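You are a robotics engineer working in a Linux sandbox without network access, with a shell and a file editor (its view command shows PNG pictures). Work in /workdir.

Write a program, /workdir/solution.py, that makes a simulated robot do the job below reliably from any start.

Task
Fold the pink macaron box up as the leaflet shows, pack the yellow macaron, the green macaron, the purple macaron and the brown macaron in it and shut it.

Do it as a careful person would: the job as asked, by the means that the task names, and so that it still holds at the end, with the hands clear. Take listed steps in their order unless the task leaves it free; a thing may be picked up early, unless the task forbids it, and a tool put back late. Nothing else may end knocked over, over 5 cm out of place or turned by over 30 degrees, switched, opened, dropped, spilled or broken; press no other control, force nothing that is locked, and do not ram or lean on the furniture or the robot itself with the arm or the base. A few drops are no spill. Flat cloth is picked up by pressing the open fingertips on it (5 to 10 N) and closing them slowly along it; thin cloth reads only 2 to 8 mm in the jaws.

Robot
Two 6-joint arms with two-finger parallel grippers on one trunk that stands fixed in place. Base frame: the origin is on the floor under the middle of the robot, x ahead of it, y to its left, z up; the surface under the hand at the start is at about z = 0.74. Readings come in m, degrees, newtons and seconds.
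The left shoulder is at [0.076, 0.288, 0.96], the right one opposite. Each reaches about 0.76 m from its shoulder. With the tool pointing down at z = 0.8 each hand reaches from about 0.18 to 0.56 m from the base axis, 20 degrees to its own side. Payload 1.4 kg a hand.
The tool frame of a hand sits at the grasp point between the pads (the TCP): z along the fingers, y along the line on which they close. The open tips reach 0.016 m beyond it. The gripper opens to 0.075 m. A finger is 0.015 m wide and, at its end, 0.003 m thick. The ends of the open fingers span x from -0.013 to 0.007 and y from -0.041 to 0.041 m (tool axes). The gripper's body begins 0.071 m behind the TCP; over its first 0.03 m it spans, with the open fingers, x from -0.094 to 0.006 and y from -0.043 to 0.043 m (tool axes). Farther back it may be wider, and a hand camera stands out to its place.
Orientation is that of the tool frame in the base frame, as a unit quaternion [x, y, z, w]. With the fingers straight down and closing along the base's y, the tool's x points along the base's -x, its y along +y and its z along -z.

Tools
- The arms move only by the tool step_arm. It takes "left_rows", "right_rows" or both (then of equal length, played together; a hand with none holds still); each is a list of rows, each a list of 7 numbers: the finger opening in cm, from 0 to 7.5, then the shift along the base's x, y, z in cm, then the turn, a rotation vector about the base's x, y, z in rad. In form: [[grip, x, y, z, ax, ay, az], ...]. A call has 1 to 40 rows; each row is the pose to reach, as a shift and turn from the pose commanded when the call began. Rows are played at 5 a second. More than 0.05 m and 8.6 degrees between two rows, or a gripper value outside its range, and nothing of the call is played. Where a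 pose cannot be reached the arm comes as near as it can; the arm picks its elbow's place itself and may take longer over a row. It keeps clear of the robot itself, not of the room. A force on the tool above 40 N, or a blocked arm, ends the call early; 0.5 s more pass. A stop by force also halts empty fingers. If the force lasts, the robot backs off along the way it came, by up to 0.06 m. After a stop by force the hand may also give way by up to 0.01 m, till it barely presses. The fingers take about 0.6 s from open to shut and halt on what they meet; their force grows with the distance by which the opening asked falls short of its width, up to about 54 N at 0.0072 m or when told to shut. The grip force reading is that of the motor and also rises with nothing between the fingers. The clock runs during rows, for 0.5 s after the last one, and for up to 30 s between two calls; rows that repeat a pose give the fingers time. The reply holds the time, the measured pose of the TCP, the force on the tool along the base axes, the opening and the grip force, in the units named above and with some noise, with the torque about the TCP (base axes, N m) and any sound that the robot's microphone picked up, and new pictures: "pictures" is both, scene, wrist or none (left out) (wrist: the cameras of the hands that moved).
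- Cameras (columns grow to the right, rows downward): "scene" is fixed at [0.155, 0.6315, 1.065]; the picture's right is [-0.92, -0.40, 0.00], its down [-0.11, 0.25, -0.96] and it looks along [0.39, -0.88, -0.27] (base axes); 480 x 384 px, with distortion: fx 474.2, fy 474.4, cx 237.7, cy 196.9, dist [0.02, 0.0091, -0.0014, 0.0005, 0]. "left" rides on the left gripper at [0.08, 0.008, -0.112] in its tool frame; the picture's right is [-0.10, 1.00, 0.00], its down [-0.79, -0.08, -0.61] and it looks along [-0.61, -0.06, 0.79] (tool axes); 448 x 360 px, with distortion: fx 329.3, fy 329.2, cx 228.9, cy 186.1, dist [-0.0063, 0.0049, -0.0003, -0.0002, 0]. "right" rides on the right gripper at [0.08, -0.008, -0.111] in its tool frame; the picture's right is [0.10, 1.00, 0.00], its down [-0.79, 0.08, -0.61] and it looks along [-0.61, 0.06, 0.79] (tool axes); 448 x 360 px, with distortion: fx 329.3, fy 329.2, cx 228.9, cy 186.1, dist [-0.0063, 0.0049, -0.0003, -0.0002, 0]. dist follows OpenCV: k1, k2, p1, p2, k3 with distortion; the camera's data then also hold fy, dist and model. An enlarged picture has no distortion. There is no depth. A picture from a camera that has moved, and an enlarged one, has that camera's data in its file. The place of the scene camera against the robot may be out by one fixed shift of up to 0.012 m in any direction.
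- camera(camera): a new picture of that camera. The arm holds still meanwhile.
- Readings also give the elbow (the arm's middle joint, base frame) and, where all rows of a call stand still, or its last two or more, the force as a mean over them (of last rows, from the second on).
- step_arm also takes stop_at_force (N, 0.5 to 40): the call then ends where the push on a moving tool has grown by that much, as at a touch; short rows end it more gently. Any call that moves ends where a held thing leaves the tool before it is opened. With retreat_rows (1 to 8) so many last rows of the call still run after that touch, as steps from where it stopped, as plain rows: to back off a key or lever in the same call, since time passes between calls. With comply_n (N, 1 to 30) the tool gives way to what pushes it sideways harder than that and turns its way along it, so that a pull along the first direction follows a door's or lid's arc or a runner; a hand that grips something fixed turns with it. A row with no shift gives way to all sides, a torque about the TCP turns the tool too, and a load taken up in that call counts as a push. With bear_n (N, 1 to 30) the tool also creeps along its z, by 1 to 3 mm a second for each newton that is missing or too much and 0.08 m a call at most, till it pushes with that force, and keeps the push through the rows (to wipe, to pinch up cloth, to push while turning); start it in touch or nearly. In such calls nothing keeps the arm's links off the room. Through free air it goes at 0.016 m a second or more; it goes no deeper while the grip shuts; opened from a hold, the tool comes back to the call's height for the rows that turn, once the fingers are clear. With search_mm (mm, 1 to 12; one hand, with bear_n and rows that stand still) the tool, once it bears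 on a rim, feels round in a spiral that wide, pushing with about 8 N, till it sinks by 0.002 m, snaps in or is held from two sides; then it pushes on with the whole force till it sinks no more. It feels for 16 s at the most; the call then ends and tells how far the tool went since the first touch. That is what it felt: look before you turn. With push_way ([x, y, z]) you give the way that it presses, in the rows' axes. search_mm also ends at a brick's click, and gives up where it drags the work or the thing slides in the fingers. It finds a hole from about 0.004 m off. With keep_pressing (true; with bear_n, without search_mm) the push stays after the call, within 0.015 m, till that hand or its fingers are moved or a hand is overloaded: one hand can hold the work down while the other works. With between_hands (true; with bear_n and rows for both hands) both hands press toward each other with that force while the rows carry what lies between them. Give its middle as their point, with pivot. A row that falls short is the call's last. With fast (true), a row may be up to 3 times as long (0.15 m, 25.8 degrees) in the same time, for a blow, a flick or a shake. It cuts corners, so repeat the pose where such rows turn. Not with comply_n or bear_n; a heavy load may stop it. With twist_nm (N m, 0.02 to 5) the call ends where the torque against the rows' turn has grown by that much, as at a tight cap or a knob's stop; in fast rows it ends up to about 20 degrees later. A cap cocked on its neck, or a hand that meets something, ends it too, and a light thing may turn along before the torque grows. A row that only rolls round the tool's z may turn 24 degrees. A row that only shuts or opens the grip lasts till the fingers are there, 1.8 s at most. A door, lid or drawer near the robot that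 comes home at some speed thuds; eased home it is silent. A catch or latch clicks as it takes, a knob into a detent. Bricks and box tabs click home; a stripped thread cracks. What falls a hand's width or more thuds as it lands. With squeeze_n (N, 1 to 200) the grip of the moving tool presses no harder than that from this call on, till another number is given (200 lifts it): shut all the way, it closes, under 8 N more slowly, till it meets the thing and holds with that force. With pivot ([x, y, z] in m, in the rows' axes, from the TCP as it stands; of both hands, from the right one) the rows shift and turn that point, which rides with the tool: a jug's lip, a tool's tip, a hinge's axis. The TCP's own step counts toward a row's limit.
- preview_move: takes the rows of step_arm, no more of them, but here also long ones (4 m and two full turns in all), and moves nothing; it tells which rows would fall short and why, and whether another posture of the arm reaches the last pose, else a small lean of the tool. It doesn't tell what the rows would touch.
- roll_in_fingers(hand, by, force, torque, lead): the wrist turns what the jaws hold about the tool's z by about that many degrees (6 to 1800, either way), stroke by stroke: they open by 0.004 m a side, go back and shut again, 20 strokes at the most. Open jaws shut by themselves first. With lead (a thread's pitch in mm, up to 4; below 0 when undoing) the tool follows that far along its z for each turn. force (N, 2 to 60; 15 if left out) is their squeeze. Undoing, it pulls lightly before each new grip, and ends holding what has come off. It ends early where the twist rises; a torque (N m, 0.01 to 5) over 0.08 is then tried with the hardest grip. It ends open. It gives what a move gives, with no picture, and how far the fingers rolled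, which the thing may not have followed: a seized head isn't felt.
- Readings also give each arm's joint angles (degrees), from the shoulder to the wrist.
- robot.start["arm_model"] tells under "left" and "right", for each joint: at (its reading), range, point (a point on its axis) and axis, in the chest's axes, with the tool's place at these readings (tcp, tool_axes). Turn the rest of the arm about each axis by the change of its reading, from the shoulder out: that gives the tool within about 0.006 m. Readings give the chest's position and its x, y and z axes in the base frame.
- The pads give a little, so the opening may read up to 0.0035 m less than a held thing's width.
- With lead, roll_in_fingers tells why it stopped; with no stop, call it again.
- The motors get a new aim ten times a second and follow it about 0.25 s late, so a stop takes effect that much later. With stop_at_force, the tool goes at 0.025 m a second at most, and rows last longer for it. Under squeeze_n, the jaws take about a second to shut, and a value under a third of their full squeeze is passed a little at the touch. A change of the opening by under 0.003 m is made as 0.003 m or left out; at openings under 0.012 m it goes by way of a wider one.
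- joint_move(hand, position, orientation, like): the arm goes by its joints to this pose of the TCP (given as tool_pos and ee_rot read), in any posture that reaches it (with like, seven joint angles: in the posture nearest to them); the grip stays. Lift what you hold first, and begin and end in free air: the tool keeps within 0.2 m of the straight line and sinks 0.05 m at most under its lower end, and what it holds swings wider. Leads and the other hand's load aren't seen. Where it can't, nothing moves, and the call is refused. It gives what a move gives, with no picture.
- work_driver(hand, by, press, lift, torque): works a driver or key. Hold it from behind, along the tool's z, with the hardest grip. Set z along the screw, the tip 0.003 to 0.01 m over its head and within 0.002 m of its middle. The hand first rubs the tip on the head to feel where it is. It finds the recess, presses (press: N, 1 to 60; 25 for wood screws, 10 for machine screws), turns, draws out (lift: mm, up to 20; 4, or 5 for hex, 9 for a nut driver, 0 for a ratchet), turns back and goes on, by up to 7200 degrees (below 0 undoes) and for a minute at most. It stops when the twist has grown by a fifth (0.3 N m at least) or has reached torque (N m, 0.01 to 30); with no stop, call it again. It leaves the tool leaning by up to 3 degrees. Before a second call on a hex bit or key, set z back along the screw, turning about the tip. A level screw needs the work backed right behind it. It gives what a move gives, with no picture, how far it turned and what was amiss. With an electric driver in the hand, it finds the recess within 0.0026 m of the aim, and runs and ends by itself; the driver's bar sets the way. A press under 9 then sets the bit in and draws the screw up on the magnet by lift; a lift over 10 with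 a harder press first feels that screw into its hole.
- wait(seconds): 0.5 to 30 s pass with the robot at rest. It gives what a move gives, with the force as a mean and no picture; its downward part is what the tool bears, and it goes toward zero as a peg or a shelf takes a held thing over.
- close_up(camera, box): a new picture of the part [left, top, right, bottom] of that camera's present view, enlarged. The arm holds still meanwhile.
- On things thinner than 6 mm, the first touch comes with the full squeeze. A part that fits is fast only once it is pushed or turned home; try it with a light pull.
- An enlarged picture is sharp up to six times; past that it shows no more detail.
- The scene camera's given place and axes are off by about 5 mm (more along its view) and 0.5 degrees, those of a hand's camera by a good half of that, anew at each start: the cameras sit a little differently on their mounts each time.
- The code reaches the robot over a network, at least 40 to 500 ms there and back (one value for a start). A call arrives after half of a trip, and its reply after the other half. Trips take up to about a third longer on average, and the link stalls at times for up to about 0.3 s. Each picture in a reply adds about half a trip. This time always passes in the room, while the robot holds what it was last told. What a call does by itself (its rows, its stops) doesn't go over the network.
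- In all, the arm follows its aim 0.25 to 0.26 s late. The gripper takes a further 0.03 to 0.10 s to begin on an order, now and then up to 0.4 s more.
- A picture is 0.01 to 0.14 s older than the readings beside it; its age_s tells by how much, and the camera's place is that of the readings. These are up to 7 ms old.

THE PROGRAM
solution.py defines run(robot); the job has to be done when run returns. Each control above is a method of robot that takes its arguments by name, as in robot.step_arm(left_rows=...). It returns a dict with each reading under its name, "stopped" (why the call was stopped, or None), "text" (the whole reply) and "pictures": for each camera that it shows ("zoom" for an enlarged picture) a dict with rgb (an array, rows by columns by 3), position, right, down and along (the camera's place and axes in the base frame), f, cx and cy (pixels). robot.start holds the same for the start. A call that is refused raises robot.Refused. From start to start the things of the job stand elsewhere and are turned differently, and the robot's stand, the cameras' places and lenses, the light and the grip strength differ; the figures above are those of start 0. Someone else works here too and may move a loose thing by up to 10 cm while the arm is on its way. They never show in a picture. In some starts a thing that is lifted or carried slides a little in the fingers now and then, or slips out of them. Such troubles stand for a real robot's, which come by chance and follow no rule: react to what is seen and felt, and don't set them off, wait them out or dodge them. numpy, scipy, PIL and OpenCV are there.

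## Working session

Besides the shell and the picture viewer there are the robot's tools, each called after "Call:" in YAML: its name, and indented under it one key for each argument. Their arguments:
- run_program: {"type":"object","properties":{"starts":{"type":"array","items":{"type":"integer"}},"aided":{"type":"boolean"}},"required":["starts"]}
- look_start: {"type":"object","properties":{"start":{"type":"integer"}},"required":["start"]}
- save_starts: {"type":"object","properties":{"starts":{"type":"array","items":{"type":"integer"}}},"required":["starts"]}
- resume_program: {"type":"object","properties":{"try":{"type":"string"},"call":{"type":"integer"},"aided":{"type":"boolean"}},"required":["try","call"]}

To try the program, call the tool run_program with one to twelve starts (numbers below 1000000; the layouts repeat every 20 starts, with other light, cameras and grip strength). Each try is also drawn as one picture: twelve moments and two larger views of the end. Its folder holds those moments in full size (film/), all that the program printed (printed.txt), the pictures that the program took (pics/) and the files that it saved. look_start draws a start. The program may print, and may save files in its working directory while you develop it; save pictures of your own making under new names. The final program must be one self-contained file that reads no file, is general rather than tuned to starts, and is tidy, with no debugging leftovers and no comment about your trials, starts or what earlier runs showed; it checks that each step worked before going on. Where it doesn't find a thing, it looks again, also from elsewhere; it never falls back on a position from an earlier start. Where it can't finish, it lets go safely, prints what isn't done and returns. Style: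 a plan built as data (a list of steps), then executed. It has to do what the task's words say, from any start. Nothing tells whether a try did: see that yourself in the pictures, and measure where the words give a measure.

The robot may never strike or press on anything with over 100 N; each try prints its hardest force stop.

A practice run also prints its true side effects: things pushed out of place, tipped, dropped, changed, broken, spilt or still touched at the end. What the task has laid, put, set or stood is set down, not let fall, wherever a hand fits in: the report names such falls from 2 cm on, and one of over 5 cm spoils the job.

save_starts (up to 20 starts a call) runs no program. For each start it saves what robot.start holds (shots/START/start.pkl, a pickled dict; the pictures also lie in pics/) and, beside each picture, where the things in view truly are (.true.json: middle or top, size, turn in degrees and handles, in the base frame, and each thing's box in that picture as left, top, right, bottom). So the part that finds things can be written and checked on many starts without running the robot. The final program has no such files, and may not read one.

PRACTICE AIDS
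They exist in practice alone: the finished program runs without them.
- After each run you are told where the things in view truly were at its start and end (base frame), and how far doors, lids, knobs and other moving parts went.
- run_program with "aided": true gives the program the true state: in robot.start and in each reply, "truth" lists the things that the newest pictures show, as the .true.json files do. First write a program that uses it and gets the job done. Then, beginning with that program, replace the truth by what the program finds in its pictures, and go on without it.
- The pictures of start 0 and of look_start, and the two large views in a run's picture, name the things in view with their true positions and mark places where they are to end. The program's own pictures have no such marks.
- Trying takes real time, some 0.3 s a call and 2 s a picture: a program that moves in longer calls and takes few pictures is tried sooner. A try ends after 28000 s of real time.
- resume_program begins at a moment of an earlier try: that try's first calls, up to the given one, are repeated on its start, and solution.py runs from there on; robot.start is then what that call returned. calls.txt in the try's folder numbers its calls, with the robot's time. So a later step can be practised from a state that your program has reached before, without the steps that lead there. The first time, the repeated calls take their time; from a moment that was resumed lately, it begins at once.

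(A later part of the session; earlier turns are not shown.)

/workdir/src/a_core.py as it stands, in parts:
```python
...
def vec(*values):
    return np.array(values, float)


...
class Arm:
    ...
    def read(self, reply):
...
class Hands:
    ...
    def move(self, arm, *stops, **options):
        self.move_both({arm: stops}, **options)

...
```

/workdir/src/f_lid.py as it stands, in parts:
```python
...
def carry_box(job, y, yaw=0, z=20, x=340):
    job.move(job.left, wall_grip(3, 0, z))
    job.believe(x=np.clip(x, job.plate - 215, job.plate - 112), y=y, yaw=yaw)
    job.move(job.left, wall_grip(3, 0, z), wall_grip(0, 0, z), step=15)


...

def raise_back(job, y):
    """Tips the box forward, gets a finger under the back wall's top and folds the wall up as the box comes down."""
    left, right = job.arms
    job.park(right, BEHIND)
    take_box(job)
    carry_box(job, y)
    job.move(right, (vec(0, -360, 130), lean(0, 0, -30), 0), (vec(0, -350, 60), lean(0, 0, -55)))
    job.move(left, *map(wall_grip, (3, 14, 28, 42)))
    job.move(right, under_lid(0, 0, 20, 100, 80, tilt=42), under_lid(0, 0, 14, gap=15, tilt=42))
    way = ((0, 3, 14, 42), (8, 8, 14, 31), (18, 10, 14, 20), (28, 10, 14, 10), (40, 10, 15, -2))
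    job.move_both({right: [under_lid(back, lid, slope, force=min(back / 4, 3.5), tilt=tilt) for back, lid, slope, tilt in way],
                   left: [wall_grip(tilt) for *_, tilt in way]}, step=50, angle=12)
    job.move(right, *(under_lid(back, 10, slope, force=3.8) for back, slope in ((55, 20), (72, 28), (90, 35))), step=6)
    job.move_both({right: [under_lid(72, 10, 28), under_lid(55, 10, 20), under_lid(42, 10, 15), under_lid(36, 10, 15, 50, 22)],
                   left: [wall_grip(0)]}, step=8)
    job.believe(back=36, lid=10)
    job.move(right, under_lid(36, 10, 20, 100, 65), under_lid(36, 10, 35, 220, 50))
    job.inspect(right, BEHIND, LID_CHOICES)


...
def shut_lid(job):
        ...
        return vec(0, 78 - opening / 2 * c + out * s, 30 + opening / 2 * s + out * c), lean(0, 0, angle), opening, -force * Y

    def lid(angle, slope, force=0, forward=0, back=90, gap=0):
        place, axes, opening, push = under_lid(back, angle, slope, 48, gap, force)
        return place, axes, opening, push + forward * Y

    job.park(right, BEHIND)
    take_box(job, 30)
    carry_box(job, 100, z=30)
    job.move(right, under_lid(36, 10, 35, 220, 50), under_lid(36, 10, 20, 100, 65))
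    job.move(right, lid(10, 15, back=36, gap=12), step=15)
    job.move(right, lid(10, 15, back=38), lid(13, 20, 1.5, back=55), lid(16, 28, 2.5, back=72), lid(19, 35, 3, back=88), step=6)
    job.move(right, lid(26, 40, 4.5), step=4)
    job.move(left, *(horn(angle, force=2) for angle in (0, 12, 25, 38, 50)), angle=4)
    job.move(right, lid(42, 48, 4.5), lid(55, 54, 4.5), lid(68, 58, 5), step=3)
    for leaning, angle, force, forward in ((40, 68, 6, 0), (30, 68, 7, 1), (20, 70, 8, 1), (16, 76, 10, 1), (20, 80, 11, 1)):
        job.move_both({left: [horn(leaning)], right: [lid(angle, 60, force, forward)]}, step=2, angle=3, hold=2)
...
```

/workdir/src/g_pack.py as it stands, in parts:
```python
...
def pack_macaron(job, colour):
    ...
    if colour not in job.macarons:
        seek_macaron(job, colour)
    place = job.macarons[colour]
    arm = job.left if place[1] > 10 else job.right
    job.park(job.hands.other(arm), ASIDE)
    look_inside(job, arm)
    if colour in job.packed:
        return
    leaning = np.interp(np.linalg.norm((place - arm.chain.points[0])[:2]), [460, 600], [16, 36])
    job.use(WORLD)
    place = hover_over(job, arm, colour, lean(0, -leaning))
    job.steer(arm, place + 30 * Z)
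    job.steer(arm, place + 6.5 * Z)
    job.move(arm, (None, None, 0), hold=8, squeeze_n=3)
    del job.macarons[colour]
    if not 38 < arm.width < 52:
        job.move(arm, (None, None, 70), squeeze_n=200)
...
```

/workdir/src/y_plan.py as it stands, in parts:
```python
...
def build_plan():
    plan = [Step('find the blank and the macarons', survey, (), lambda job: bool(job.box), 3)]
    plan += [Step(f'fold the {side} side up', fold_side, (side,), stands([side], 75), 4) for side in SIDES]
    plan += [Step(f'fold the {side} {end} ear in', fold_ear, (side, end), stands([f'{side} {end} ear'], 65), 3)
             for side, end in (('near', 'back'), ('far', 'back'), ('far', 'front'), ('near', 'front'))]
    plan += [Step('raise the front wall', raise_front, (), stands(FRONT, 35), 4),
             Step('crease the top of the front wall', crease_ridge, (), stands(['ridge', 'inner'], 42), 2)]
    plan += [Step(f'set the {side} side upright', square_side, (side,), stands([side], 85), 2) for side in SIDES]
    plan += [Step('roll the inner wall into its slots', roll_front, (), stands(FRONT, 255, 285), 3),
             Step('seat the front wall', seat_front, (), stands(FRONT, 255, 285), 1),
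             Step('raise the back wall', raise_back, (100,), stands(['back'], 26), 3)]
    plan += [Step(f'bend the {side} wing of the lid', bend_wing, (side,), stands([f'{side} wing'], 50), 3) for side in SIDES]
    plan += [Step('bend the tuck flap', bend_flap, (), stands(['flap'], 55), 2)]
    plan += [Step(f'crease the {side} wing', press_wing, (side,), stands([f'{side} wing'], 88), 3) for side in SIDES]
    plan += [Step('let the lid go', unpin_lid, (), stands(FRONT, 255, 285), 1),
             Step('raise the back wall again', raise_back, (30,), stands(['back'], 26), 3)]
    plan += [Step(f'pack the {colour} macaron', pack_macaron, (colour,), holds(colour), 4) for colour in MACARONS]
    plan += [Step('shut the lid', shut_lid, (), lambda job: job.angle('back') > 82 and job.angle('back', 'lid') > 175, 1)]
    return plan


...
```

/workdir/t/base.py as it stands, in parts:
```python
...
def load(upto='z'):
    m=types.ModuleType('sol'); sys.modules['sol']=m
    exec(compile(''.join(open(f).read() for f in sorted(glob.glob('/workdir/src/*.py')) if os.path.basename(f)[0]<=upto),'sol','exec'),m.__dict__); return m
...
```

```bash
cd /workdir/t; cat mk.py harness.py dry.py dry_extra.py ob.py base.py
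```

```text
"mk.py [res=RUN_START:step] [last=N] [trust=1] [film=cam,u,v,z,size,fn,fn..] [final=1]"
import sys,glob,pickle
o=dict(a.split('=') for a in sys.argv[1:]); src=''.join(open(f).read() for f in sorted(glob.glob('/workdir/src/*.py')))
if not o.get('final'):
    st=s0=None
    if 'res' in o:
        r,i=o['res'].split(':'); d=f'/workdir/runs/{r}/'; z=pickle.load(open(d+'states.pkl','rb'))[int(i)]; st=pickle.dumps(z); print('resume',r,'call',z['n'])
        s0=pickle.load(open(d+'log.pkl','rb'))['start']; s0={k:v for k,v in s0.items() if k not in('text','truth')}; s0['pictures']={c:{k:v for k,v in p.items() if k!='rgb'} for c,p in s0['pictures'].items()}
    f=o.get('film'); f=f and f.split(','); f=f and (f[0],[float(x) for x in f[1:4]],float(f[4]),f[5:])
    src+=open('/workdir/t/harness.py').read()+f"STATE={st!r}\nSTART0=_pk.loads({pickle.dumps(s0)!r})\nLAST={o.get('last')}\nTRUST={o.get('trust',0)}\nFILM={f!r}\n"+(open(o['extra']).read() if 'extra' in o else '')
open('/workdir/solution.py','w').write(src)


# ======== dev harness
import pickle as _pk, copy as _copy, time as _time, traceback as _tb
np.set_printoptions(precision=1,suppress=True,linewidth=200)
class _D: n=0; truth={}; fresh=set(); pics=[]; obs=[]; states={}; out=None; job=None; macs=[]; film=[]; t=0
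_TN={'left side':'far','right side':'near','left front ear':'far front ear','right front ear':'near front ear','left back ear':'far back ear','right back ear':'near back ear','front wall':'front','wall top':'ridge','inner wall':'inner','back wall':'back','lid':'lid','lid flap':'flap','left lid wing':'far wing','right lid wing':'near wing'}
def _ab(k): return ''.join(w[0] for w in k.split()) if ' ' in k else k[:3]
def _log(*a): print(_D.n,*a,file=_D.out,flush=True)
def _truth(r):
    if r.get('truth') is None: return
    _D.macs=[np.array(t['centre'])*1000-[0,0,740] for t in r['truth'] if t['name']=='macaron']
    for t in r['truth']:
        k=t['name'].replace('pink macaron box','').strip()
        if k in _TN: _D.truth[_TN[k]]=t['now']; _D.fresh.add(_TN[k])
        if t['name']=='pink macaron box': _D.truth.update(x=t['centre'][0]*1000,y=t['centre'][1]*1000,yaw=t['yaw']%360-180,tilt=t['tilt']); _D.fresh|={'x','y','yaw'}
def _tr(): return ' '.join('%s%s%.0f'%(_ab(k),'=' if k in _D.fresh else '~',v) for k,v in _D.truth.items() if abs(v)>.6)
_call=Hands.call
def _spy(self,control,**kw):
    r=_call(self,control,**kw); _D.n+=1; _D.t=r.get('t',_D.t)
    if r.get('pictures'): _truth(r)
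    ex=[l for l in r['text'].split('\n') if l and not l.startswith(('t:','left_','right_','chest','left joints','right joints','stops so far'))]
    if ex and control not in('camera','close_up'): _log('   !',' | '.join(ex)[:300])
    return r
Hands.call=_spy
def _film(hands):
    c=hands.scene; f=hands.left.frame; d=(f[0]+f[1]@vec(*FILM[1])+[0,0,740])/1000-c['position']; z=d@c['along']; u=c['cx']+c['f']*(d@c['right'])/z; v=c['cy']+c['f']*(d@c['down'])/z
    w=min(480,FILM[2]/1000*c['f']/z); h=w*.8; u=np.clip(u,w/2,480-w/2); v=np.clip(v,h/2,384-h/2); _D.fresh=set()
    if FILM[0]=='scene': p=hands.call('close_up',camera='scene',box=[int(x) for x in(u-w/2,v-h/2,u+w/2,v+h/2)])['pictures']['zoom']
    else: p=hands.call('camera',camera=FILM[0])['pictures'][FILM[0]]
    _D.film.append((_D.n,cv2.resize(p['rgb'],(480,384),interpolation=cv2.INTER_AREA))); _log('   film',len(_D.film)-1,_tr())
_mv=Hands.move_both
def _move(self,stops,**kw):
    import sys; f=sys._getframe(1)
    while f.f_code.co_name in('move','move_both'): f=f.f_back
    try: _mv(self,stops,**kw)
    finally:
        for a in stops:
            p,at=a.felt(); _log('  ',f.f_code.co_name,a.name[0],'aim',a.aimed(),'off',(at if a.push.any() else a.at())-a.aimed(),'felt',p.round(),'ff',a.push+0,'w%.0f T%.1f'%(a.width,a.torques()[1]))
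    if FILM and f.f_code.co_name in FILM[3]: _film(self)
Hands.move_both=_move
_pic=Hands.picture
def _picture(self,arm):
    p=_pic(self,arm); _D.pics.append(dict(p,arm=arm.name,n=_D.n)); return p
Hands.picture=_picture
_obs=Job.observe
_fi=Fit.__init__
def _fit(self,*a,**k): _fi(self,*a,**k); _D.fit=self
Fit.__init__=_fit
def _observe(self,arms,*a,**kw):
    _D.fresh=set(); before=dict(self.box); k=len(_D.pics); fit=None; t=_time.process_time()
    try: return _obs(self,arms,*a,**kw)
    finally:
        fit=_D.fit; _D.obs.append(dict(n=_D.n,pics=list(range(k,len(_D.pics))),before=before,args=a,kw=kw,after=dict(self.box),truth=dict(_D.truth),fresh=set(_D.fresh),step=_D.step))
        _log('OBS',len(_D.obs)-1,fit and '%d %.2f'%(fit.count,fit.share),' '.join('%s=%.0f%s'%(_ab(k),v,'(%.0f)'%_D.truth[k] if k in _D.fresh else '') for k,v in self.box.items() if k in('x','y','yaw') or abs(v-before.get(k,0))>2.5 or k in _D.fresh and abs(_D.truth[k]-v)>2.5),'%.0fs'%(_time.process_time()-t))
        if TRUST:
            self.believe(**{k:v for k,v in _D.truth.items() if k in _D.fresh and k in PANELS and (k in self.box or abs(v)>2)})
Job.observe=_observe
_fm=find_macarons
def find_macarons(view,colour,*a):
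    r=_fm(view,colour,*a)
    if r and _D.job.box: _log('   mac',colour,*['%.2f %s'%(s,p[:2]) for s,p in r[:2]],'true',min(_D.macs,key=lambda m:np.linalg.norm(m-r[0][1]),default=None))
    return r
_AK=('errors','mount','white','aim','sent','way','push','grip','tip','frame')
def _stash(job,i):
    d={k:v for k,v in vars(job).items() if k not in('hands','left','right','arms','move','move_both','holder')}
    _D.states[i]=_copy.deepcopy(dict(n=_D.n,i=i,job=d,holder=job.holder and job.holder.name,arms={a.name:dict({k:getattr(a,k) for k in _AK},chain=vars(a.chain)) for a in job.arms},truth=_D.truth,scene=job.hands.scene))
def _restore(job,st):
    vars(job).update(st['job']); _D.n=st['n']; _D.truth=st['truth']; job.hands.scene=st['scene']
    for a in job.arms: d=dict(st['arms'][a.name]); vars(a.chain).update(d.pop('chain')); vars(a).update(d); a.read(job.hands.robot.start0)
    job.holder={a.name:a for a in job.arms}.get(st['holder'])
def run(robot):
    _D.out=open('log.txt','w'); st=_pk.loads(STATE) if STATE else None; first=0
    class P:
        def __getattr__(s,k): return getattr(robot,k)
    r=P(); r.start0=robot.start
    if st: r.start=dict(START0)
    job=_D.job=Job(r); job.hands.scene={k:v for k,v in r.start['pictures']['scene'].items() if k!='rgb'}; _truth(robot.start)
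    if st: _restore(job,st); first=st['i']
    plan=build_plan(); res=[]
    try:
        for i,step in list(enumerate(plan))[first:LAST]:
            _stash(job,i); _D.step=step.name; _log('==',i,step.name,'t=%.0f'%_D.t); tries=[0]
            def action(*a,step=step): tries[0]+=1; _log('-- try',tries[0]); return step.action(*a)
            ok=perform(job,step._replace(action=action)); res.append('%d%s'%(i,'' if tries[0]==1 else 'x%d'%tries[0]))
            if not ok: print('FAILED',i,step.name); break
        else: _stash(job,i+1)
    except Exception: print(_tb.format_exc()[-700:])
    finally:
        print(' '.join(r for r in res if 'x' in r),'|',_tr()); _log('END',_tr())
        _pk.dump(dict(pics=_D.pics,obs=_D.obs,film=_D.film,start={k:v for k,v in r.start.items()},arms={a.name:{k:getattr(a,k) for k in _AK} for a in job.arms}),open('log.pkl','wb')); _pk.dump(_D.states,open('states.pkl','wb'))
"dry.py layout.. : kinematic margins per step"
from base import *
from scipy.spatial import cKDTree
S=load(); Rot=S.Rotation; J=S.JOINTS
class Fake:
    class Refused(Exception): pass
    def __init__(s,n):
        s.start=start(n); s.ch={h:S.Chain(s.start['arm_model'][h],np.array(s.start['chest position'])) for h in('left','right')}; s.q={h:c.rest.copy() for h,c in s.ch.items()}; s.g={h:75 for h in s.ch}; s.bad={}; s.n=0
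    def reply(s):
        r=dict(text='',stopped=None)
        for h,c in s.ch.items():
            t,R=c.forward(s.q[h])[:2]; r.update({h+'_tool_pos':t/1000,h+'_ee_rot':Rot.from_matrix(R).as_quat(),h+'_force':[0,0,0],h+'_moment':[0,0,0],h+'_joint angles':np.insert(np.degrees(s.q[h]),2,0),h+'_grip_width':s.g[h]/1000,h+'_grasp_force':0})
        return r
    def check(s,miss):
        C={};Lk={};o={'reach':5.5-miss}
        def put(k,v): o[k]=min(o.get(k,999),v)
        for a in s.job.arms:
            h=a.name; q=s.q[h]; t,R,P,A=s.ch[h].forward(q); X,nf=hand(s.g[h],a.side); W=X@R.T+t
            put('plat'+h[0],np.hypot(np.maximum(W[:,0]-146,0),np.maximum(W[:,2]-844,0)).min()-20)
            l=[P[2],P[3],t+R@[-42.5,0,-167],t+R@[-42.5,0,-131]]; Lk[h]=np.vstack([x+(y-x)*np.linspace(0,1,12)[:,None] for x,y in zip(l,l[1:])])
            t,R=a.tool(a.aim if 0 else q); C[h]=W=X@R.T+t; put('low'+h[0],W[nf:,2].min()-15)
            m=np.minimum(np.degrees(q)-LIM[:,0],LIM[:,1]-np.degrees(q)); put('J%d'%(m.argmin()+1)+h[0],m.min()-3); put('elbow'+h[0],160-np.degrees(q[2]))
            put('leaf'+h[0],(s.job.plate+75+.3*W[:,2]-W[:,0])[W[:,2]<230].min(initial=99)-3)
        o['hands']=cKDTree(C['left']).query(C['right'])[0].min()-8; o['links']=np.linalg.norm(Lk['left'][:,None]-Lk['right'],axis=2).min()-142
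        f=sys._getframe()
        while f.f_code.co_name not in('move_both',): f=f.f_back
        while f.f_code.co_name in('move','move_both','track','touch'): f=f.f_back
        for k,v in o.items():
            if v<min(5,s.bad.get(k,(99,))[0]): s.bad[k]=(int(np.floor(v)),f.f_code.co_name+':%d'%(f.f_lineno-f.f_code.co_firstlineno))
    def step_arm(s,**kw):
        s.n+=1; T0={h:c.forward(s.q[h])[:2] for h,c in s.ch.items()}; n=max(len(kw.get(h+'_rows',[])) for h in s.ch); last=None
        for i in range(n):
            miss=0
            for h,c in s.ch.items():
                if h+'_rows' in kw:
                    r=np.array(kw[h+'_rows'][i]); p=T0[h][0]+r[1:4]*10; s.q[h]=c.solve(p,S.exp_turn(r[4:])@T0[h][1],s.q[h]); s.g[h]=r[0]*10
            qq=np.r_[s.q['left'],s.q['right']]
            if last is None or i==n-1 or abs(qq-last).max()>.05: s.check(0); last=qq
        return s.reply()
    def __getattr__(s,k):
        def f(**kw): s.n+=1; return s.reply()
        return f
def dry(n,only=None):
    f=Fake(n); job=f.job=S.Job(f); x,y,yaw,mx,my=LAY[n]; job.plate=mx-35
    ys=sorted(t['centre'][1]*1000 for g in glob.glob(f'/workdir/shots/{n}/pics/*.true.json') for t in json.load(open(g))['things'] if t['name']=='macaron')
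    job.macarons={c:S.vec(mx,ys[-1]-80*i,6) for i,c in enumerate(S.MACARONS)}
    S.Job.observe=lambda *a,**k:None
    def touch(self,arm,p): self.move(arm,(p-5*S.Z,)); return p[2]-5
    S.Job.touch=touch; S.Arm.felt=lambda a:(a.push,a.aimed()); S.Arm.at=lambda a:a.aimed()
    if os.path.exists('/workdir/t/dry_extra.py'): exec(open('/workdir/t/dry_extra.py').read(),dict(S=S,np=np,job=job))
    for a in job.arms: f.q[a.name]=q=a.solve(*S.mirrored(a,S.HOME),a.q); a.q=q; a.settle(q)
    job.believe(x=x,y=y,yaw=yaw); out=[]
    for i,st in list(enumerate(S.build_plan()))[1:]:
        if only and i>=only[1]: break
        f.bad={}
        if only and i<only[0]:
            if i==only[0]-1: job.believe(x=S.work_range(job,'near')[2],y=20,yaw=0,back=36*(i>12),lid=10*(i>12))
            continue
        try: st.action(job,*st.arguments)
        except S.Trouble as e: out.append(f'{i} TROUBLE {e}')
        if f.bad: out.append(f'| {i} {st.action.__name__} '+' '.join(f'{k}={v[0]}@{v[1]}' for k,v in f.bad.items()))
    print('LAYOUT',n,LAY[n][:4],'calls',f.n,*out,sep=' ')
only=[tuple(map(int,a.split('-'))) for a in sys.argv[1:] if '-' in a]
for n in sys.argv[1:]:
    if '-' not in n: dry(int(n),only and only[0])
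S.Job.observe=lambda self,arms,*k:[None]
def fm(view,colour,h=6):
    return ([(1,job.macarons[colour])] if colour in job.macarons else []) if h==6 else [(1,S.compose(S.box_frame(job.box),(S.SLOTS[S.MACARONS.index(colour)],np.eye(3)))[0])]*(colour not in job.macarons)
S.find_macarons=fm; S.Hands.look=lambda *a:None
_r=getattr(S.Arm,'read0',S.Arm.read); S.Arm.read0=_r
def rd(a,r):
    _r(a,r)
    import sys; f=sys._getframe()
    while f:
        if f.f_code.co_name in('pack_macaron','take_box') and a.width<1: a.width=46 if f.f_code.co_name[0]=='p' else 9
        f=f.f_back
S.Arm.read=rd
"ob.py RUN:idx[:scan expr] .. : redo observations offline, draw to /tmp/g.png"
from base import *
import cv2,time
S=load(); ims=[]; cache={}
fi=S.Fit.__init__; last=[None]
def f(self,*a,**k): fi(self,*a,**k); last[0]=self
S.Fit.__init__=f
def draw(v,state):
    im=v.picture['rgb'].copy(); names,local,px,nm=v.outline(S.panel_frames(state,S.box_frame(state))); ed,found,hid=v.edges(px,nm,3)
    im=cv2.resize(im,None,fx=2,fy=2)
    for p,f,h in zip(px,found,hid): cv2.circle(im,tuple(np.round(p*2+.5).astype(int).tolist()),1,(0,255,0) if f else (0,0,255) if h else (255,0,0),-1)
    return im
def setup(run):
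    if run not in cache: cache[run]=pickle.load(open(f'/workdir/runs/{run}/log.pkl','rb'))
    D=cache[run]; job=S.Job(types.SimpleNamespace(start=D['start']))
    for a in job.arms: vars(a).update(D['arms'][a.name])
    return D,job
if __name__=='__main__':
  for arg in sys.argv[1:]:
    run,i,*ex=arg.split(':',2); D,job=setup(run); o=D['obs'][int(i)]; job.box=dict(o['before'])
    P={D['pics'][k]['arm']:D['pics'][k] for k in o['pics']}; arms=[a for a in job.arms if a.name in P]; job.hands.look=lambda a:S.View(a,P[a.name]); t=time.time()
    try: job.observe(arms,*(eval(ex[0],vars(S)) if ex else o['args']))
    except S.Trouble as e: print(e)
    F=last[0]; print(arg[:20],F.count,'%.2f'%F.share,' '.join('%s=%.0f(%.0f)'%(k,v,o['truth'].get(k,0)) for k,v in F.state.items()),'%.1fs'%(time.time()-t))
    ims+=[draw(job.hands.look(a),F.state) for a in arms]
  montage(ims,min(len(ims),3),560 if len(ims)>2 else 760)
import sys,os,glob,pickle,json,types
os.environ['OMP_NUM_THREADS']='1'
import numpy as np
np.set_printoptions(precision=1,suppress=True,linewidth=170)
def load(upto='z'):
    m=types.ModuleType('sol'); sys.modules['sol']=m
    exec(compile(''.join(open(f).read() for f in sorted(glob.glob('/workdir/src/*.py')) if os.path.basename(f)[0]<=upto),'sol','exec'),m.__dict__); return m
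LAY=[(342,-54,18,544,-150),(269,-62,-10,444,-213),(332,-8,7,538,-139),(322,75,-23,538,-71),(355,13,-18,545,11),(318,9,6,537,0),(337,-35,-18,545,0),(323,26,2,484,-198),(381,69,-34,595,-120),(317,-60,-1,495,0),(357,-44,-13,542,0),(261,-13,7,491,0),(391,2,-17,589,0),(274,37,-21,491,0),(384,32,18,595,-170),(303,136,5,481,0),(229,154,5,436,-62),(297,52,-10,485,0),(273,40,2,487,0),(273,46,-23,495,0)]
def start(n): return pickle.load(open(f'/workdir/shots/{n}/start.pkl','rb'))
def things(n): return {t['name']:t for f in sorted(glob.glob(f'/workdir/shots/{n}/pics/*.true.json')) for t in json.load(open(f))['things']}
def boxpts(lo,hi,st=8):
    g=np.stack(np.meshgrid(*[np.linspace(a,b,max(2,int((b-a)/st)+1)) for a,b in zip(lo,hi)],indexing='ij'),-1).reshape(-1,3)
    return g[((g==lo)|(g==hi)).any(1)]
_H={}
def hand(g,side=1):
    g=round(g)
    if (g,side) in _H: return _H[g,side]
    f=[]
    for z in np.linspace(16,-71,14):
        th=3+(min(16-z,70))/70*19; x0=max(-94,-11-(16-z)*1.2)
        for x in np.linspace(x0,7,max(2,int((7-x0)/8))):
            for s in(1,-1): f+=[[x,s*(g/2+th),z],[x,s*g/2,z]]
    rest=[boxpts([-94,-43,-101],[6,43,-71]),[[-42.5+30*np.cos(t),30*np.sin(t),z] for t in np.arange(0,6.28,.4) for z in np.arange(-105,-200,-10)],boxpts([-14,-14,-14],[14,14,14],7)+[80,8*side,-112],[[x,0,-125] for x in range(-10,70,8)]]
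    _H[g,side]=np.vstack([f]+rest),len(f); return _H[g,side]
LIM=np.array([[-148,173],[-88,118],[2,175],[-88,88],[2,178],[-118,118]])
def montage(ims,cols,w,path='/tmp/g.png'):
    import cv2
    ims=[cv2.resize(np.ascontiguousarray(i),(w,int(w*.8)),interpolation=cv2.INTER_AREA) for i in ims]; ims+=[ims[0]*0]*(-len(ims)%cols)
    cv2.imwrite(path,np.vstack([np.hstack(ims[i:i+cols]) for i in range(0,len(ims),cols)])[...,::-1])
```

View /workdir/start0/pics/000_scene.png

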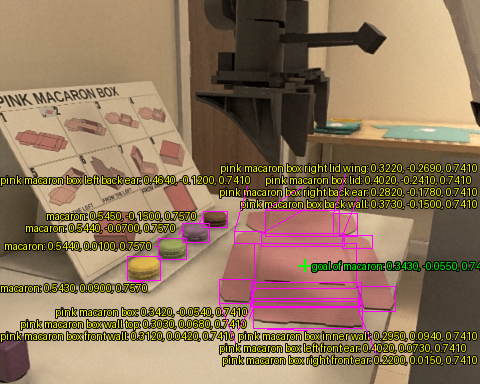

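```bash
cd /workdir/t; time python3 dry.py 5 7; ls ../runs | tail -8; ls ../dev
```

```text
LAYOUT 5 (318, 9, 6, 537) calls 378 | 13 raise_back J4r=-6@raise_back:10 lowr=1@raise_back:10 | 18 press_wing elbowr=3@press_wing:7 | 20 raise_back lowr=-1@raise_back:10 J4r=4@raise_back:10 | 25 shut_lid J4r=1@shut_lid:17
LAYOUT 7 (323, 26, 2, 484) calls 434 | 13 raise_back J4r=-7@raise_back:10 lowr=1@raise_back:10 | 18 press_wing elbowr=3@press_wing:7 | 20 raise_back lowr=-1@raise_back:10 J4r=3@raise_back:10 | 23 pack_macaron leafr=-3@steer:2 | 24 pack_macaron leafr=-3@steer:2 | 25 shut_lid J4r=0@shut_lid:17
063_start2
064_start2
065_start21
065_start28
065_start34
065_start36
066_start25
066_start28
cal2.py
clr.py
clr2.py
dry.py
e21.py
e22.py
e23.py
e24.py
e25.py
kin0.py
lib1.py
lib2.py
mg.py
mk
old
ops.py
pan.py
pr
sheet.py
vis0.py
real	0m19.341s
user	0m19.211s
sys	0m0.040s
```

```bash
cd /workdir/dev; cat ops.py | head -150; cat e25.py
```

```text
def meet(b,h,edge,n,push=3.5,hov=2.0):
    edge=np.array([*edge[:2],0.]); n=np.array([*n[:2],0.]); a=b.arms[h]
    z0=touch(b,h,edge-5*n+[0,0,7]); zc=z0+hov; log=[]
    for d,f in((-5,0),(-2,0),(1,0),(1,push*.5),(1,push)):
        for k in range(3):
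            b.go(**{h:[(edge+d*n+[0,0,zc],None,None,f*n)]},step=1.5); e=b.at(h)[2]-z0-hov; log.append('%.1f/%.1f'%((b.at(h)-edge)@n,e+hov)); zc-=.6*e
            if abs(e)<.7: break
    print('meet',' '.join(log))
    b.go(**{h:[(edge+n+[0,0,zc-3],None,None,push*n)]},step=1,hold=2); b.say(h,'seated')
    return z0,zc
Z=np.array([0,0,1.])
def cs(t): return np.cos(np.radians(t)),np.sin(np.radians(t))
def other(h): return 'R' if h=='L' else 'L'
def ang(b,h,name,w=140):
    if type(b.robot).__name__=='Fake': return 10
    if name=='front':
        tipshot(b,b.arms[h],name,400); x=[b.truth[k]['now'] for k in('front wall','wall top','inner wall')]; print('    front',x); return round(sum(x),1)
    tipshot(b,b.arms[h],name,w); return b.truth[name]['now']
def track(b,h,pts,step=3,gain=.8,lim=(30,30,6),d=None,talk=False):
    a=b.arms[h]; d=np.zeros(3) if d is None else d
    for p,*w in pts:
        b.go(**{h:[(p+d,*w)]},step=step); f,q,_=a.felt(); d=np.clip(d+gain*(p-q),-np.array(lim),lim)
        if talk: print('     track',q,'err',q-p,'f',f)
    return d
def pry(b,h,name,c,n,R,O,tip,push=16,top=34,hf=29):
    a=b.arms[h]; k=other(h); H=b.cmd(k); c=np.array([*c,0.]); n=np.array([*n,0.]); a.tip=np.array(tip,float)
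    b.go(**{h:[(c+(R+7)*n+85*Z,O,75),(c+(R+7)*n+25*Z,)]})
    for att in range(3):
        z0,zc=meet(b,h,c+R*n,-n,3)
        def arc(z,f=push): S=z/R; C=np.sqrt(1-S*S); return (c+(R-1)*C*n+(z0+z)*Z,O,75,-f*C*n+(-f*S+np.interp(z,[0,14],[-3,push*.25]))*Z)
        b.go(**{h:[arc(0)],k:[(H,None,None,push*.45*n-hf*Z)]},hold=2)
        b.go(**{h:[arc(z) for z in np.r_[np.arange(.4,6,.4),np.arange(6,R*cs(top)[1],1.2)]]},step=3); m=ang(b,h,name); b.say(h+k,m)
        b.go(**{h:[arc(R*cs(top)[1],0),(c+(R+13)*n+R*.5*Z,),(c+(R+9)*n+(z0+4)*Z,),(c+(R+4)*n+(z0+2.5)*Z,)],k:[(H,None,None,-hf*Z)]},step=6); r=ang(b,h,name); print('pry',name,m,r)
        if r>5: break
    else: raise Short
    b.mem['z0']=z0
def under(b,h,name,c,n,R,f=8,lam=7):
    c=np.array([*c,0.]); n=np.array([*n,0.]); z0=b.mem['z0']; Cl,Sl=cs(lam)
    def u(t,d,k): C,S=cs(t); return (c+(R*C+1.5*S-d*Sl)*n+(z0+1.5+R*S-1.5*C-d*Cl)*Z,None,None,-f*k*n+f*k*.3*C*Z)
    b.go(**{h:[(c+(R-2.5)*n+(z0+2.5)*Z,None,None,-f*.6*n)]},step=2)
    b.go(**{h:[u(t,d*R/48,k) for t,d,k in((15,6,.9),(22,7,1),(30,8,1),(42,10,1),(58,12,.8))]},step=3); b.say(h,ang(b,h,name))
def over(b,h,name,c,n,r,ts,f,back=True):
    c=np.array([*c,0.]); n=np.array([*n,0.]); z0=b.mem['z0']
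    def p(t,r,f): C,S=cs(t); return (c+(r*C+1.5*S)*n+(z0+1.5+r*S-1.5*C)*Z,None,None,f*(-S*n+C*Z))
    track(b,h,[p(t,r,np.interp(t,[130,150],[f,f+3])) for t in ts],talk=True); b.say(h,ang(b,h,name))
    if back: b.go(**{h:[p(t,r+2,0) for t in ts[::-1] if t>85]+[(c+12*n+(r+40)*Z,)]},step=8); b.see(tag=name)
HOLD={'R':((-12,-20),ori(0,-12,-28)),'L':((-12,20),ori(0,-12,28))}
def pin(b,h):
    uv,O=HOLD[h]; b.locate(); b.arms[h].tip=np.array([0,0,16.]); b.go(**{h:[((*uv,90),O,0)]}); hold(b,h,uv,O,f=26); b.locate()
def away(b,h):
    s=1 if h=='L' else -1; p=b.cmd(h); b.go(**{h:[(p,),(p+[0,0,3],)]},step=12); b.arms[h].tip=np.array([0,0,16.]); p=b.cmd(h); b.go(**{h:[((*p[:2],max(p[2],100)),),((0,s*130,150),ori(0))]})
def start(b): b.jump('L',(60,120,150),ori(-90)); b.jump('R',(0,-130,150),ori(0))
def side(b,s,V=35):
    name='left side' if s>0 else 'right side'; c=(s*71.5,V); n=(s,0); b.locate()
    pry(b,'L',name,c,n,48,ori(-90,s*7,30),(7,s*37.5,16)); under(b,'L',name,c,n,48); over(b,'L',name,c,n,38,(75,95,115,132,144,153,160,162),5)
def drag(b,h,d):
    H=b.cmd(h); d=np.array([*d,0.]); b.go(**{h:[(H,None,None,-8*Z),(H+d,None,None,5*d/np.linalg.norm(d)-8*Z),(H+d,None,None,-8*Z)]},step=4); b.see(tag='drag'); letgo(b,h,20)
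def ear(b,h,s,end=140):
    w=1 if h=='L' else -1; name=('left ' if s>0 else 'right ')+('front' if w>0 else 'back')+' ear'; a=b.arms[h]; b.locate(); a.tip=np.array([0,0,16.]); c=np.array([s*71.5,w*73,0])
    def P(e,z=None,f=2):
        I=lambda x,y:np.interp(e,x,y); C,S=cs(e); d=np.array([-s*S,w*C,0]); m=np.array([s*C,w*S,0]); g=I([-30,30],[60,30])
        O=Rz(s*w*I([-10,30],[0,38]))@ori(-90*w,s*8,28*w)
        return (c+(z or I([40,70],[12,30]))*Z+50*d+2*m-O@[0,s*w*g/2,0],O,g,-f*m)
    b.go(**{h:[((*b.cmd(h)[:2],max(b.cmd(h)[2],90)),),P(-55,90,0),P(-55,f=0)]})
    b.go(**{h:[P(e) for e in range(-45,76,15)]},step=5); b.say(h,ang(b,h,name,200))
    O=ori(-90*w,0,28*w)
    def Q(ui,uo,v,z=33,f=0): return ((s*(ui+uo)/2,w*v,z),O,uo-ui,(0,-w*f,0))
    b.go(**{h:[P(45,32,0),P(30,70,0),Q(62,92,125,70),Q(62,92,125)]},step=12); b.say(h,ang(b,h,name,200))
    b.go(**{h:[Q(48,88,112,f=1),Q(35,86,95,f=2),Q(33,86,78,f=2)]},step=5); b.say(h,ang(b,h,name,200))
    b.go(**{h:[Q(33,83,64,f=2),Q(37,77,53,f=2),Q(47,72,46,f=1)]},step=4,hold=3); b.say(h,ang(b,h,name,200))
    b.angles(); b.go(**{h:[Q(12,72,46),Q(12,72,52,75)]},step=8); b.see(tag=name)
def front(b):
    b.locate(); pry(b,'L','front',(0,127),(0,1),49,ori(0,-10,7),(7,37.5,16),top=52)
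def front2(b):
    h='L'; z0=b.mem['z0']
    def P(t,r,d,f): C,S=cs(t); return (np.array([0,76.5+r*C,z0+r*S-d]),None,None,(0,-f,f*.3*C))
    b.go(L=[((0,173,z0+2.5),None,None,(0,-3,0))],step=2)
    b.go(L=[P(t,r,d,f) for t,r,d,f in((12,98,7,4),(25,96,10,4),(45,94,13,4),(65,93,14,3.5))],step=3); b.say('L',ang(b,h,'front'))
    b.go(L=[P(t,93,14,3) for t in(80,90)],step=3); b.say('L',ang(b,h,'front')); b.see((0,70,50))
    b.go(L=[P(t,93,14,0) for t in(75,60)]+[((0,150,90),),((0,150,110),)],step=10); ang(b,h,'front')
def front3(b):
    h='L'; b.L.tip=np.array([0,0,16.]); O=ori(0,-5,0); b.locate()
    def Q(vi,vo,z,f=(0,0)): return (np.array([-10,(vi+vo)/2,z]),O,vo-vi,(0,*f))
    def T(t,vo,f):
        C,S=cs(t); c,s=cs(t/2); v=76.5-6.8*s-33*S+1.5*C+np.interp(t,[60,100],[3,0]); return Q(v,max(v,vo),49.6+6.8*c+33*C+1.5*S,(-f*C,-f*S))
    b.go(L=[Q(150,150,105),Q(150,150,62),Q(125,125,68,(-2,0)),Q(100,100,80,(-3,0)),T(10,0,3)],step=6); b.say('L',ang(b,h,'front')); d=None
    for t,vo,f in((35,70,5),(60,85,6),(85,88,6),(105,88,6),(120,84,5),(135,80,4),(150,78,2),(165,78,1)):
        d=track(b,h,[T(t,vo,f)],d=d,lim=(0,12,4)); b.say('L',(t,ang(b,h,'front')))
        if t in(85,135): b.see((0,60,40),220)
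    b.go(L=[Q(70,77,17)],step=2,hold=4); b.say('L',ang(b,h,'front')); b.see((0,60,40),220)
    b.go(L=[Q(73,73,17)],step=2,hold=4); b.say('L',ang(b,h,'front'))
    b.go(L=[Q(60,86,17),Q(60,86,75)],step=8); ang(b,h,'front'); b.see((0,60,40),220)
def play(b,steps):
    for i,(f,*a) in enumerate(steps):
        if i<b.mem.get('next',0): continue
        b.mem['next']=i; print('== step',i,f.__name__,a[:1],'at call',b.n); f(b,*a)
    b.mem['next']=len(steps); print('== end at call',b.n)
def hg(lean,z): C,S=cs(lean); return 9.8*C+(51.2-z)*S+2.5
def H_(lean,z=30,out=0,f=0): return horn(lean,hg(lean,z),z,out,f)
def shut(b,s=48):
    look=lambda:(b.see((0,20,80),330),b.say('LR'))
    def Q(l,H,f,fv=0): x=P(90,l,0,H,s,f=f); return (*x[:3],x[3]+[0,fv,0])
    b.go(L=[wall(0,25),((0,73,30),DOWN,25),((0,73,30),DOWN,0)],hold=3,squeeze_n=35)
    b.go(R=[P(36,10,0,15,s,12),P(38,10,0,15,s)]+[P(bw,l,0,H,s,f=f) for bw,l,H,f in((55,13,20,1.5),(72,16,28,2.5),(88,19,35,3))],step=6); look()
    b.go(R=[Q(26,40,4.5)],step=4); print('== pivot',b.n)
    b.go(L=[H_(l,f=2) for l in(0,12,25,38,50)],ang=4); look()
    b.go(R=[Q(42,48,4.5),Q(55,54,4.5),Q(68,58,5)],step=3); look(); print('== horn',b.n)
    for lean,l,f,fv in((40,68,6,0),(30,68,7,1),(20,70,8,1),(16,76,10,1),(20,80,11,1)):
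        b.go(L=[H_(lean)],R=[Q(l,60,f,fv)],step=2,ang=3,hold=2); look()
    print('== out',b.n); b.go(L=[H_(28),H_(28,out=10),H_(28,out=60)],R=[Q(82,62,8,2)],step=6); look()
    b.go(R=[Q(86,65,9,2),Q(90,65,12,2)],step=3,hold=3); look(); print('== release',b.n)
    b.go(R=[P(90,90,0,65,s),P(90,90,0,65,s,60)],step=3); look(); b.call('wait',seconds=10); look()
def main(b):
    b.mem['next']=0; play(b,[(pinlid,),(wover,1),(wover,-1),(unpin,),(grab,),(up,),(shut,)])
```

```bash
cd /workdir/src; python3 - <<'E'
import re
s=open('f_lid.py').read()
s=s.replace("def raise_back(job, y):","def raise_back(job):").replace("    carry_box(job, y)\n    job.move(right, (vec(0, -360","    carry_box(job, 20)\n    job.move(right, (vec(0, -360")
s=s.replace("carry_box(job, 100, z=30)","carry_box(job, 70, z=30)")
open('f_lid.py','w').write(s)
s=open('y_plan.py').read()
s=s.replace("raise_back, (100,)","raise_back, ()").replace("raise_back, (30,)","raise_back, ()")
open('y_plan.py','w').write(s)
s=open('g_pack.py').read()
s=s.replace("[460, 600], [16, 36]","[460, 600], [19, 36]")
open('g_pack.py','w').write(s)
E
cd ../t; python3 dry.py 5 7 13-26
```

```text
LAYOUT 5 (318, 9, 6, 537) calls 205 | 13 raise_back lowr=-1@raise_back:10 | 18 press_wing elbowr=3@press_wing:7 | 20 raise_back lowr=-1@raise_back:10
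LAYOUT 7 (323, 26, 2, 484) calls 205 | 13 raise_back lowr=-1@raise_back:10 | 18 press_wing elbowr=3@press_wing:7 | 20 raise_back lowr=-1@raise_back:10 | 23 pack_macaron leafr=3@steer:2 | 24 pack_macaron leafr=2@steer:2
```

```bash
cd /workdir/t; python3 mk.py trust=1
```

```text
(no output)
```

Call:
run_program:
  starts: [25]
  aided: true

```text
start 25: the program ran to its end; ended at 95 s after 54 calls; force stops 0; side effects: mac box is still touched; picture: runs/067_start25/film.png
truly, at the start (base frame, m): pink macaron box middle [0.318, 0.009, 0.741], turned -174.0 degrees; macaron middle [0.544, 0.131, 0.757], turned 87.0 degrees; pink macaron box inside top [0.318, 0.007, 0.743], turned -174.0 degrees; macaron middle [0.539, 0.052, 0.757], turned 127.0 degrees; macaron middle [0.535, -0.028, 0.757], turned 167.0 degrees; macaron middle [0.53, -0.108, 0.757], turned -153.0 degrees; pink macaron box back wall middle [0.327, -0.092, 0.741], turned to -0.0 degrees (shut 90.0, open 0.0); pink macaron box right back ear middle [0.232, -0.1, 0.741], turned to 0.0 degrees (shut 90.0, open 0.0); pink macaron box lid middle [0.336, -0.187, 0.741], turned to 0.0 degrees (shut 90.0, open 0.0); pink macaron box wall top middle [0.305, 0.136, 0.741], turned to -0.0 degrees (shut 90.0, open 0.0); pink macaron box inner wall middle [0.303, 0.163, 0.741], turned to 0.0 degrees (shut 90.0, open 0.0); pink macaron box left back ear middle [0.422, -0.082, 0.741], turned to 0.0 degrees (shut 90.0, open 0.0); pink macaron box front wall middle [0.308, 0.109, 0.741], turned to -0.0 degrees (shut 90.0, open 0.0); pink macaron box right lid wing middle [0.252, -0.198, 0.741], turned to 0.0 degrees (shut 90.0, open 0.0); pink macaron box right side middle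 [0.222, -0.001, 0.741], turned to -0.0 degrees (shut 90.0, open 0.0); pink macaron box right front ear middle [0.213, 0.101, 0.741], turned to -0.0 degrees (shut 90.0, open 0.0)
truly, at the end (base frame, m): pink macaron box middle [0.318, 0.008, 0.741], turned -174.0 degrees; macaron middle [0.544, 0.131, 0.757], turned 87.0 degrees; pink macaron box inside top [0.318, 0.006, 0.743], turned -174.0 degrees; macaron middle [0.539, 0.052, 0.757], turned 127.0 degrees; macaron middle [0.535, -0.028, 0.757], turned 167.0 degrees; macaron middle [0.53, -0.108, 0.757], turned -153.0 degrees; pink macaron box front wall middle [0.308, 0.108, 0.741], turned to 0.0 degrees (shut 90.0, open 0.0); pink macaron box right side middle [0.223, -0.001, 0.741], turned to 0.0 degrees (shut 90.0, open 0.0); pink macaron box wall top middle [0.305, 0.136, 0.742], turned to -0.0 degrees (shut 90.0, open 0.0); pink macaron box right front ear middle [0.213, 0.101, 0.742], turned to 0.0 degrees (shut 90.0, open 0.0); pink macaron box left side middle [0.413, 0.017, 0.741], turned to 0.0 degrees (shut 90.0, open 0.0); pink macaron box inner wall middle [0.303, 0.162, 0.742], turned to -0.0 degrees (shut 90.0, open 0.0); pink macaron box left front ear middle [0.403, 0.119, 0.742], turned to 0.0 degrees (shut 90.0, open 0.0); pink macaron box back wall middle [0.327, -0.092, 0.741], turned to 0.0 degrees (shut 90.0, open 0.0); pink macaron box right back ear middle [0.232, -0.101, 0.741], turned to 0.0 degrees (shut 90.0, open 0.0); pink macaron box lid middle [0.337, -0.187, 0.742], turned to -0.0 degrees (shut 90.0, open 0.0)
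truly, parts that move: pink macaron box back wall turns from 90 (shut) to 0 (open) degrees: -0 at the start, -0 to -0 on the way, 0 at the end; pink macaron box right back ear turns from 90 (shut) to 0 (open) degrees: 0 at the start, 0 to 0 on the way, 0 at the end; pink macaron box lid turns from 90 (shut) to 0 (open) degrees: 0 at the start, 0 to 0 on the way, -0 at the end; pink macaron box wall top turns from 90 (shut) to 0 (open) degrees: -0 at the start, -0 to -0 on the way, -0 at the end; pink macaron box inner wall turns from 90 (shut) to 0 (open) degrees: 0 at the start, 0 to 0 on the way, -0 at the end; pink macaron box left back ear turns from 90 (shut) to 0 (open) degrees: 0 at the start, 0 to 0 on the way, 0 at the end; pink macaron box front wall turns from 90 (shut) to 0 (open) degrees: -0 at the start, -0 to -0 on the way, 0 at the end; pink macaron box right lid wing turns from 90 (shut) to 0 (open) degrees: 0 at the start, 0 to 0 on the way, 0 at the end
fold the far side up: a pose was out of reach
FAILED 1 fold the far side up
 | x=318 y=9 yaw=6
```

```bash
cd /workdir/runs/067_start25; tail -12 log.txt | cut -c1-260
```

```text
45    rise r aim [ -39.7 -241.7  182.1] off [-0.3 -0.6  0.4] felt [ 1. -0. -0.] ff [0. 0. 0.] w75 T-0.4
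46    park r aim [   0. -120.  130.] off [-0.4 -0.3 -1.7] felt [ 5.  1. -1.] ff [0. 0. 0.] w75 T-0.7
47    rise l aim [  5.8 228.3 181.8] off [-0.6 -0.4  0.8] felt [ 1. -0. -1.] ff [0. 0. 0.] w75 T-0.4
48    park l aim [ -0. 120. 130.] off [-0.6  0.7 -1.6] felt [ 4. -2.  2.] ff [0. 0. 0.] w75 T-0.5
49    pin l aim [-12.  20.  25.] off [-3.   2.1 -2.2] felt [ 1. -0.  1.] ff [0. 0. 0.] w0 T0.1
50    touch l aim [-12.   20.    7.5] off [-1.4  0.9 -1.8] felt [-0.  1. -1.] ff [0. 0. 0.] w0 T0.9
51    touch l aim [-12.   20.    5.5] off [-1.7  0.8 -1.1] felt [1. 1. 0.] ff [0. 0. 0.] w0 T0.5
52    touch l aim [-12.   20.    4.3] off [-1.6  0.6 -1. ] felt [-0. -0. -2.] ff [0. 0. 0.] w0 T1.2
53    touch l aim [-12.   20.    3.1] off [-0.9  0.4 -0.2] felt [ 0. -0. -4.] ff [0. 0. 0.] w0 T1.8
54    ! left hand out of reach, approached as far as the arm can: row 6 (row 6: the arm would meet the robot's body; short by 0.008 m and 2.0 degrees)
54    pin l aim [-14.2  23.3  -0.5] off [0. 0. 0.] felt [  1.  -5. -24.] ff [0. 0. 0.] w0 T7.3
54 END x=318 y=9 yaw=6
```

```bash
cd /workdir/runs/067_start25; python3 - <<'E'
import pickle,numpy as np
np.set_printoptions(precision=1,suppress=True,linewidth=170)
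s=pickle.load(open('states.pkl','rb'))[1]
print(s['job'])
for a in s['arms'].values(): print(a['errors'])
E
grep -n "==\|OBS\|!\|try" ../066_start25/log.txt | cut -c1-200 | head -50; grep -c drag ../066_start25/log.txt
```

```text
{'box': {'x': np.float64(335.22803274090006), 'y': np.float64(14.283661161557623), 'yaw': np.float64(6.378061645906327)}, 'macarons': {'yellow': array([561.4, 142.1,   6. ]), 'green': array([558.5,  59.1,   6. ]), 'purple': array([555. , -21.5,   6. ]), 'brown': array([ 550.6, -101.7,    6. ])}, 'packed': {}, 'plate': np.float64(515.5838513643919), 'carrying': False}
[-0.2  0.5 -0.2 -2.4  1.6 -1.6 -0.   0.   0.1  0.8  0.7 -0.   3.3 -3.3 -4.1 -0.  -1.3  0.   0.9  3.1 -7.3  0.2  0.3 -0. ]
[ 0.6 -0.2  1.  -7.2  0.  -2.7  0.   0.1  0.   0.6  1.1  0.  -3.3  3.3  2.8 -0.2 -0.7  0.1 -0.8 -2.9  0.5  0.2 -0.   0.3]
1:0 == 0 find the blank and the macarons t=0
2:0 -- try 1
25:44 == 1 fold the far side up t=63
26:44 -- try 1
55:70 OBS 0 386 0.92 x=343(326) y=16(11) yaw=5(4) 0s
69:84 OBS 1 154 0.93 x=344(327) y=16(9) yaw=5(4) 0s
106:119 OBS 2 162 0.92 x=343(325) y=13(7) yaw=3(2) far=90(89) ffe=-44(-38) fbe=-36(-38) 0s
107:119 == 2 fold the near side up t=203
108:119 -- try 1
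139:147 OBS 3 451 0.89 x=348(330) y=15(9) yaw=2(2) far=90(89) ffe=-39(-38) fbe=-35(-38) 0s
153:161 OBS 4 170 0.90 x=348(331) y=15(7) yaw=3(2) far=89(89) ffe=-38(-38) fbe=-36(-38) 0s
190:196 OBS 5 232 0.91 x=352(334) y=14(8) yaw=4(3) far=88(89) ffe=-38(-38) fbe=-36(-38) nea=89(89) nfe=-37(-36) nbe=-34(-36) 0s
191:196 == 3 fold the near back ear in t=338
192:196 -- try 1
202:206 OBS 6 216 0.83 x=353(334) y=11(8) yaw=4(3) far=89(89) ffe=-38(-38) fbe=-37(-38) nea=90(90) nfe=-36(-36) nbe=76(77) 0s
203:206 == 4 fold the far back ear in t=364
204:206 -- try 1
214:216 OBS 7 210 0.77 x=352(334) y=11(7) yaw=4(3) far=90(89) ffe=-37(-38) fbe=77(77) nea=90(90) nfe=-36(-36) nbe=77(77) 0s
215:216 == 5 fold the far front ear in t=391
216:216 -- try 1
230:230 OBS 8 208 0.95 x=351(335) y=16(9) yaw=4(3) far=91(89) ffe=-38(-38) fbe=77(77) nea=90(90) nfe=-35(-36) nbe=77(77) 0s
240:240 OBS 9 211 0.93 x=351(335) y=17(9) yaw=4(3) far=91(90) ffe=77(75) fbe=77(77) nea=90(90) nfe=-35(-36) nbe=77(77) 0s
241:240 == 6 fold the near front ear in t=444
242:240 -- try 1
252:250 OBS 10 201 0.89 x=352(335) y=17(10) yaw=4(3) far=90(90) ffe=76(75) fbe=77(77) nea=91(90) nfe=80(79) nbe=77(77) 0s
253:250 == 7 set the far side upright t=472
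254:250 == 8 set the near side upright t=472
255:250 == 9 raise the front wall t=472
256:250 -- try 1
286:280 OBS 11 164 0.93 x=352(336) y=16(10) yaw=4(3) far=80(81) ffe=75(75) fbe=77(77) nea=85(84) nfe=80(79) nbe=77(77) fro=31(25) rid=12(32) inn=12(1) 0s
287:280 == 10 crease the top of the front wall t=535
288:280 -- try 1
297:289 OBS 12 None x=352(336) y=16(11) yaw=4(3) far=81(80) ffe=75(75) fbe=77(77) nea=84(82) nfe=79(79) nbe=77(77) fro=30(16) rid=55(53) inn=10(1) 1s
16
```

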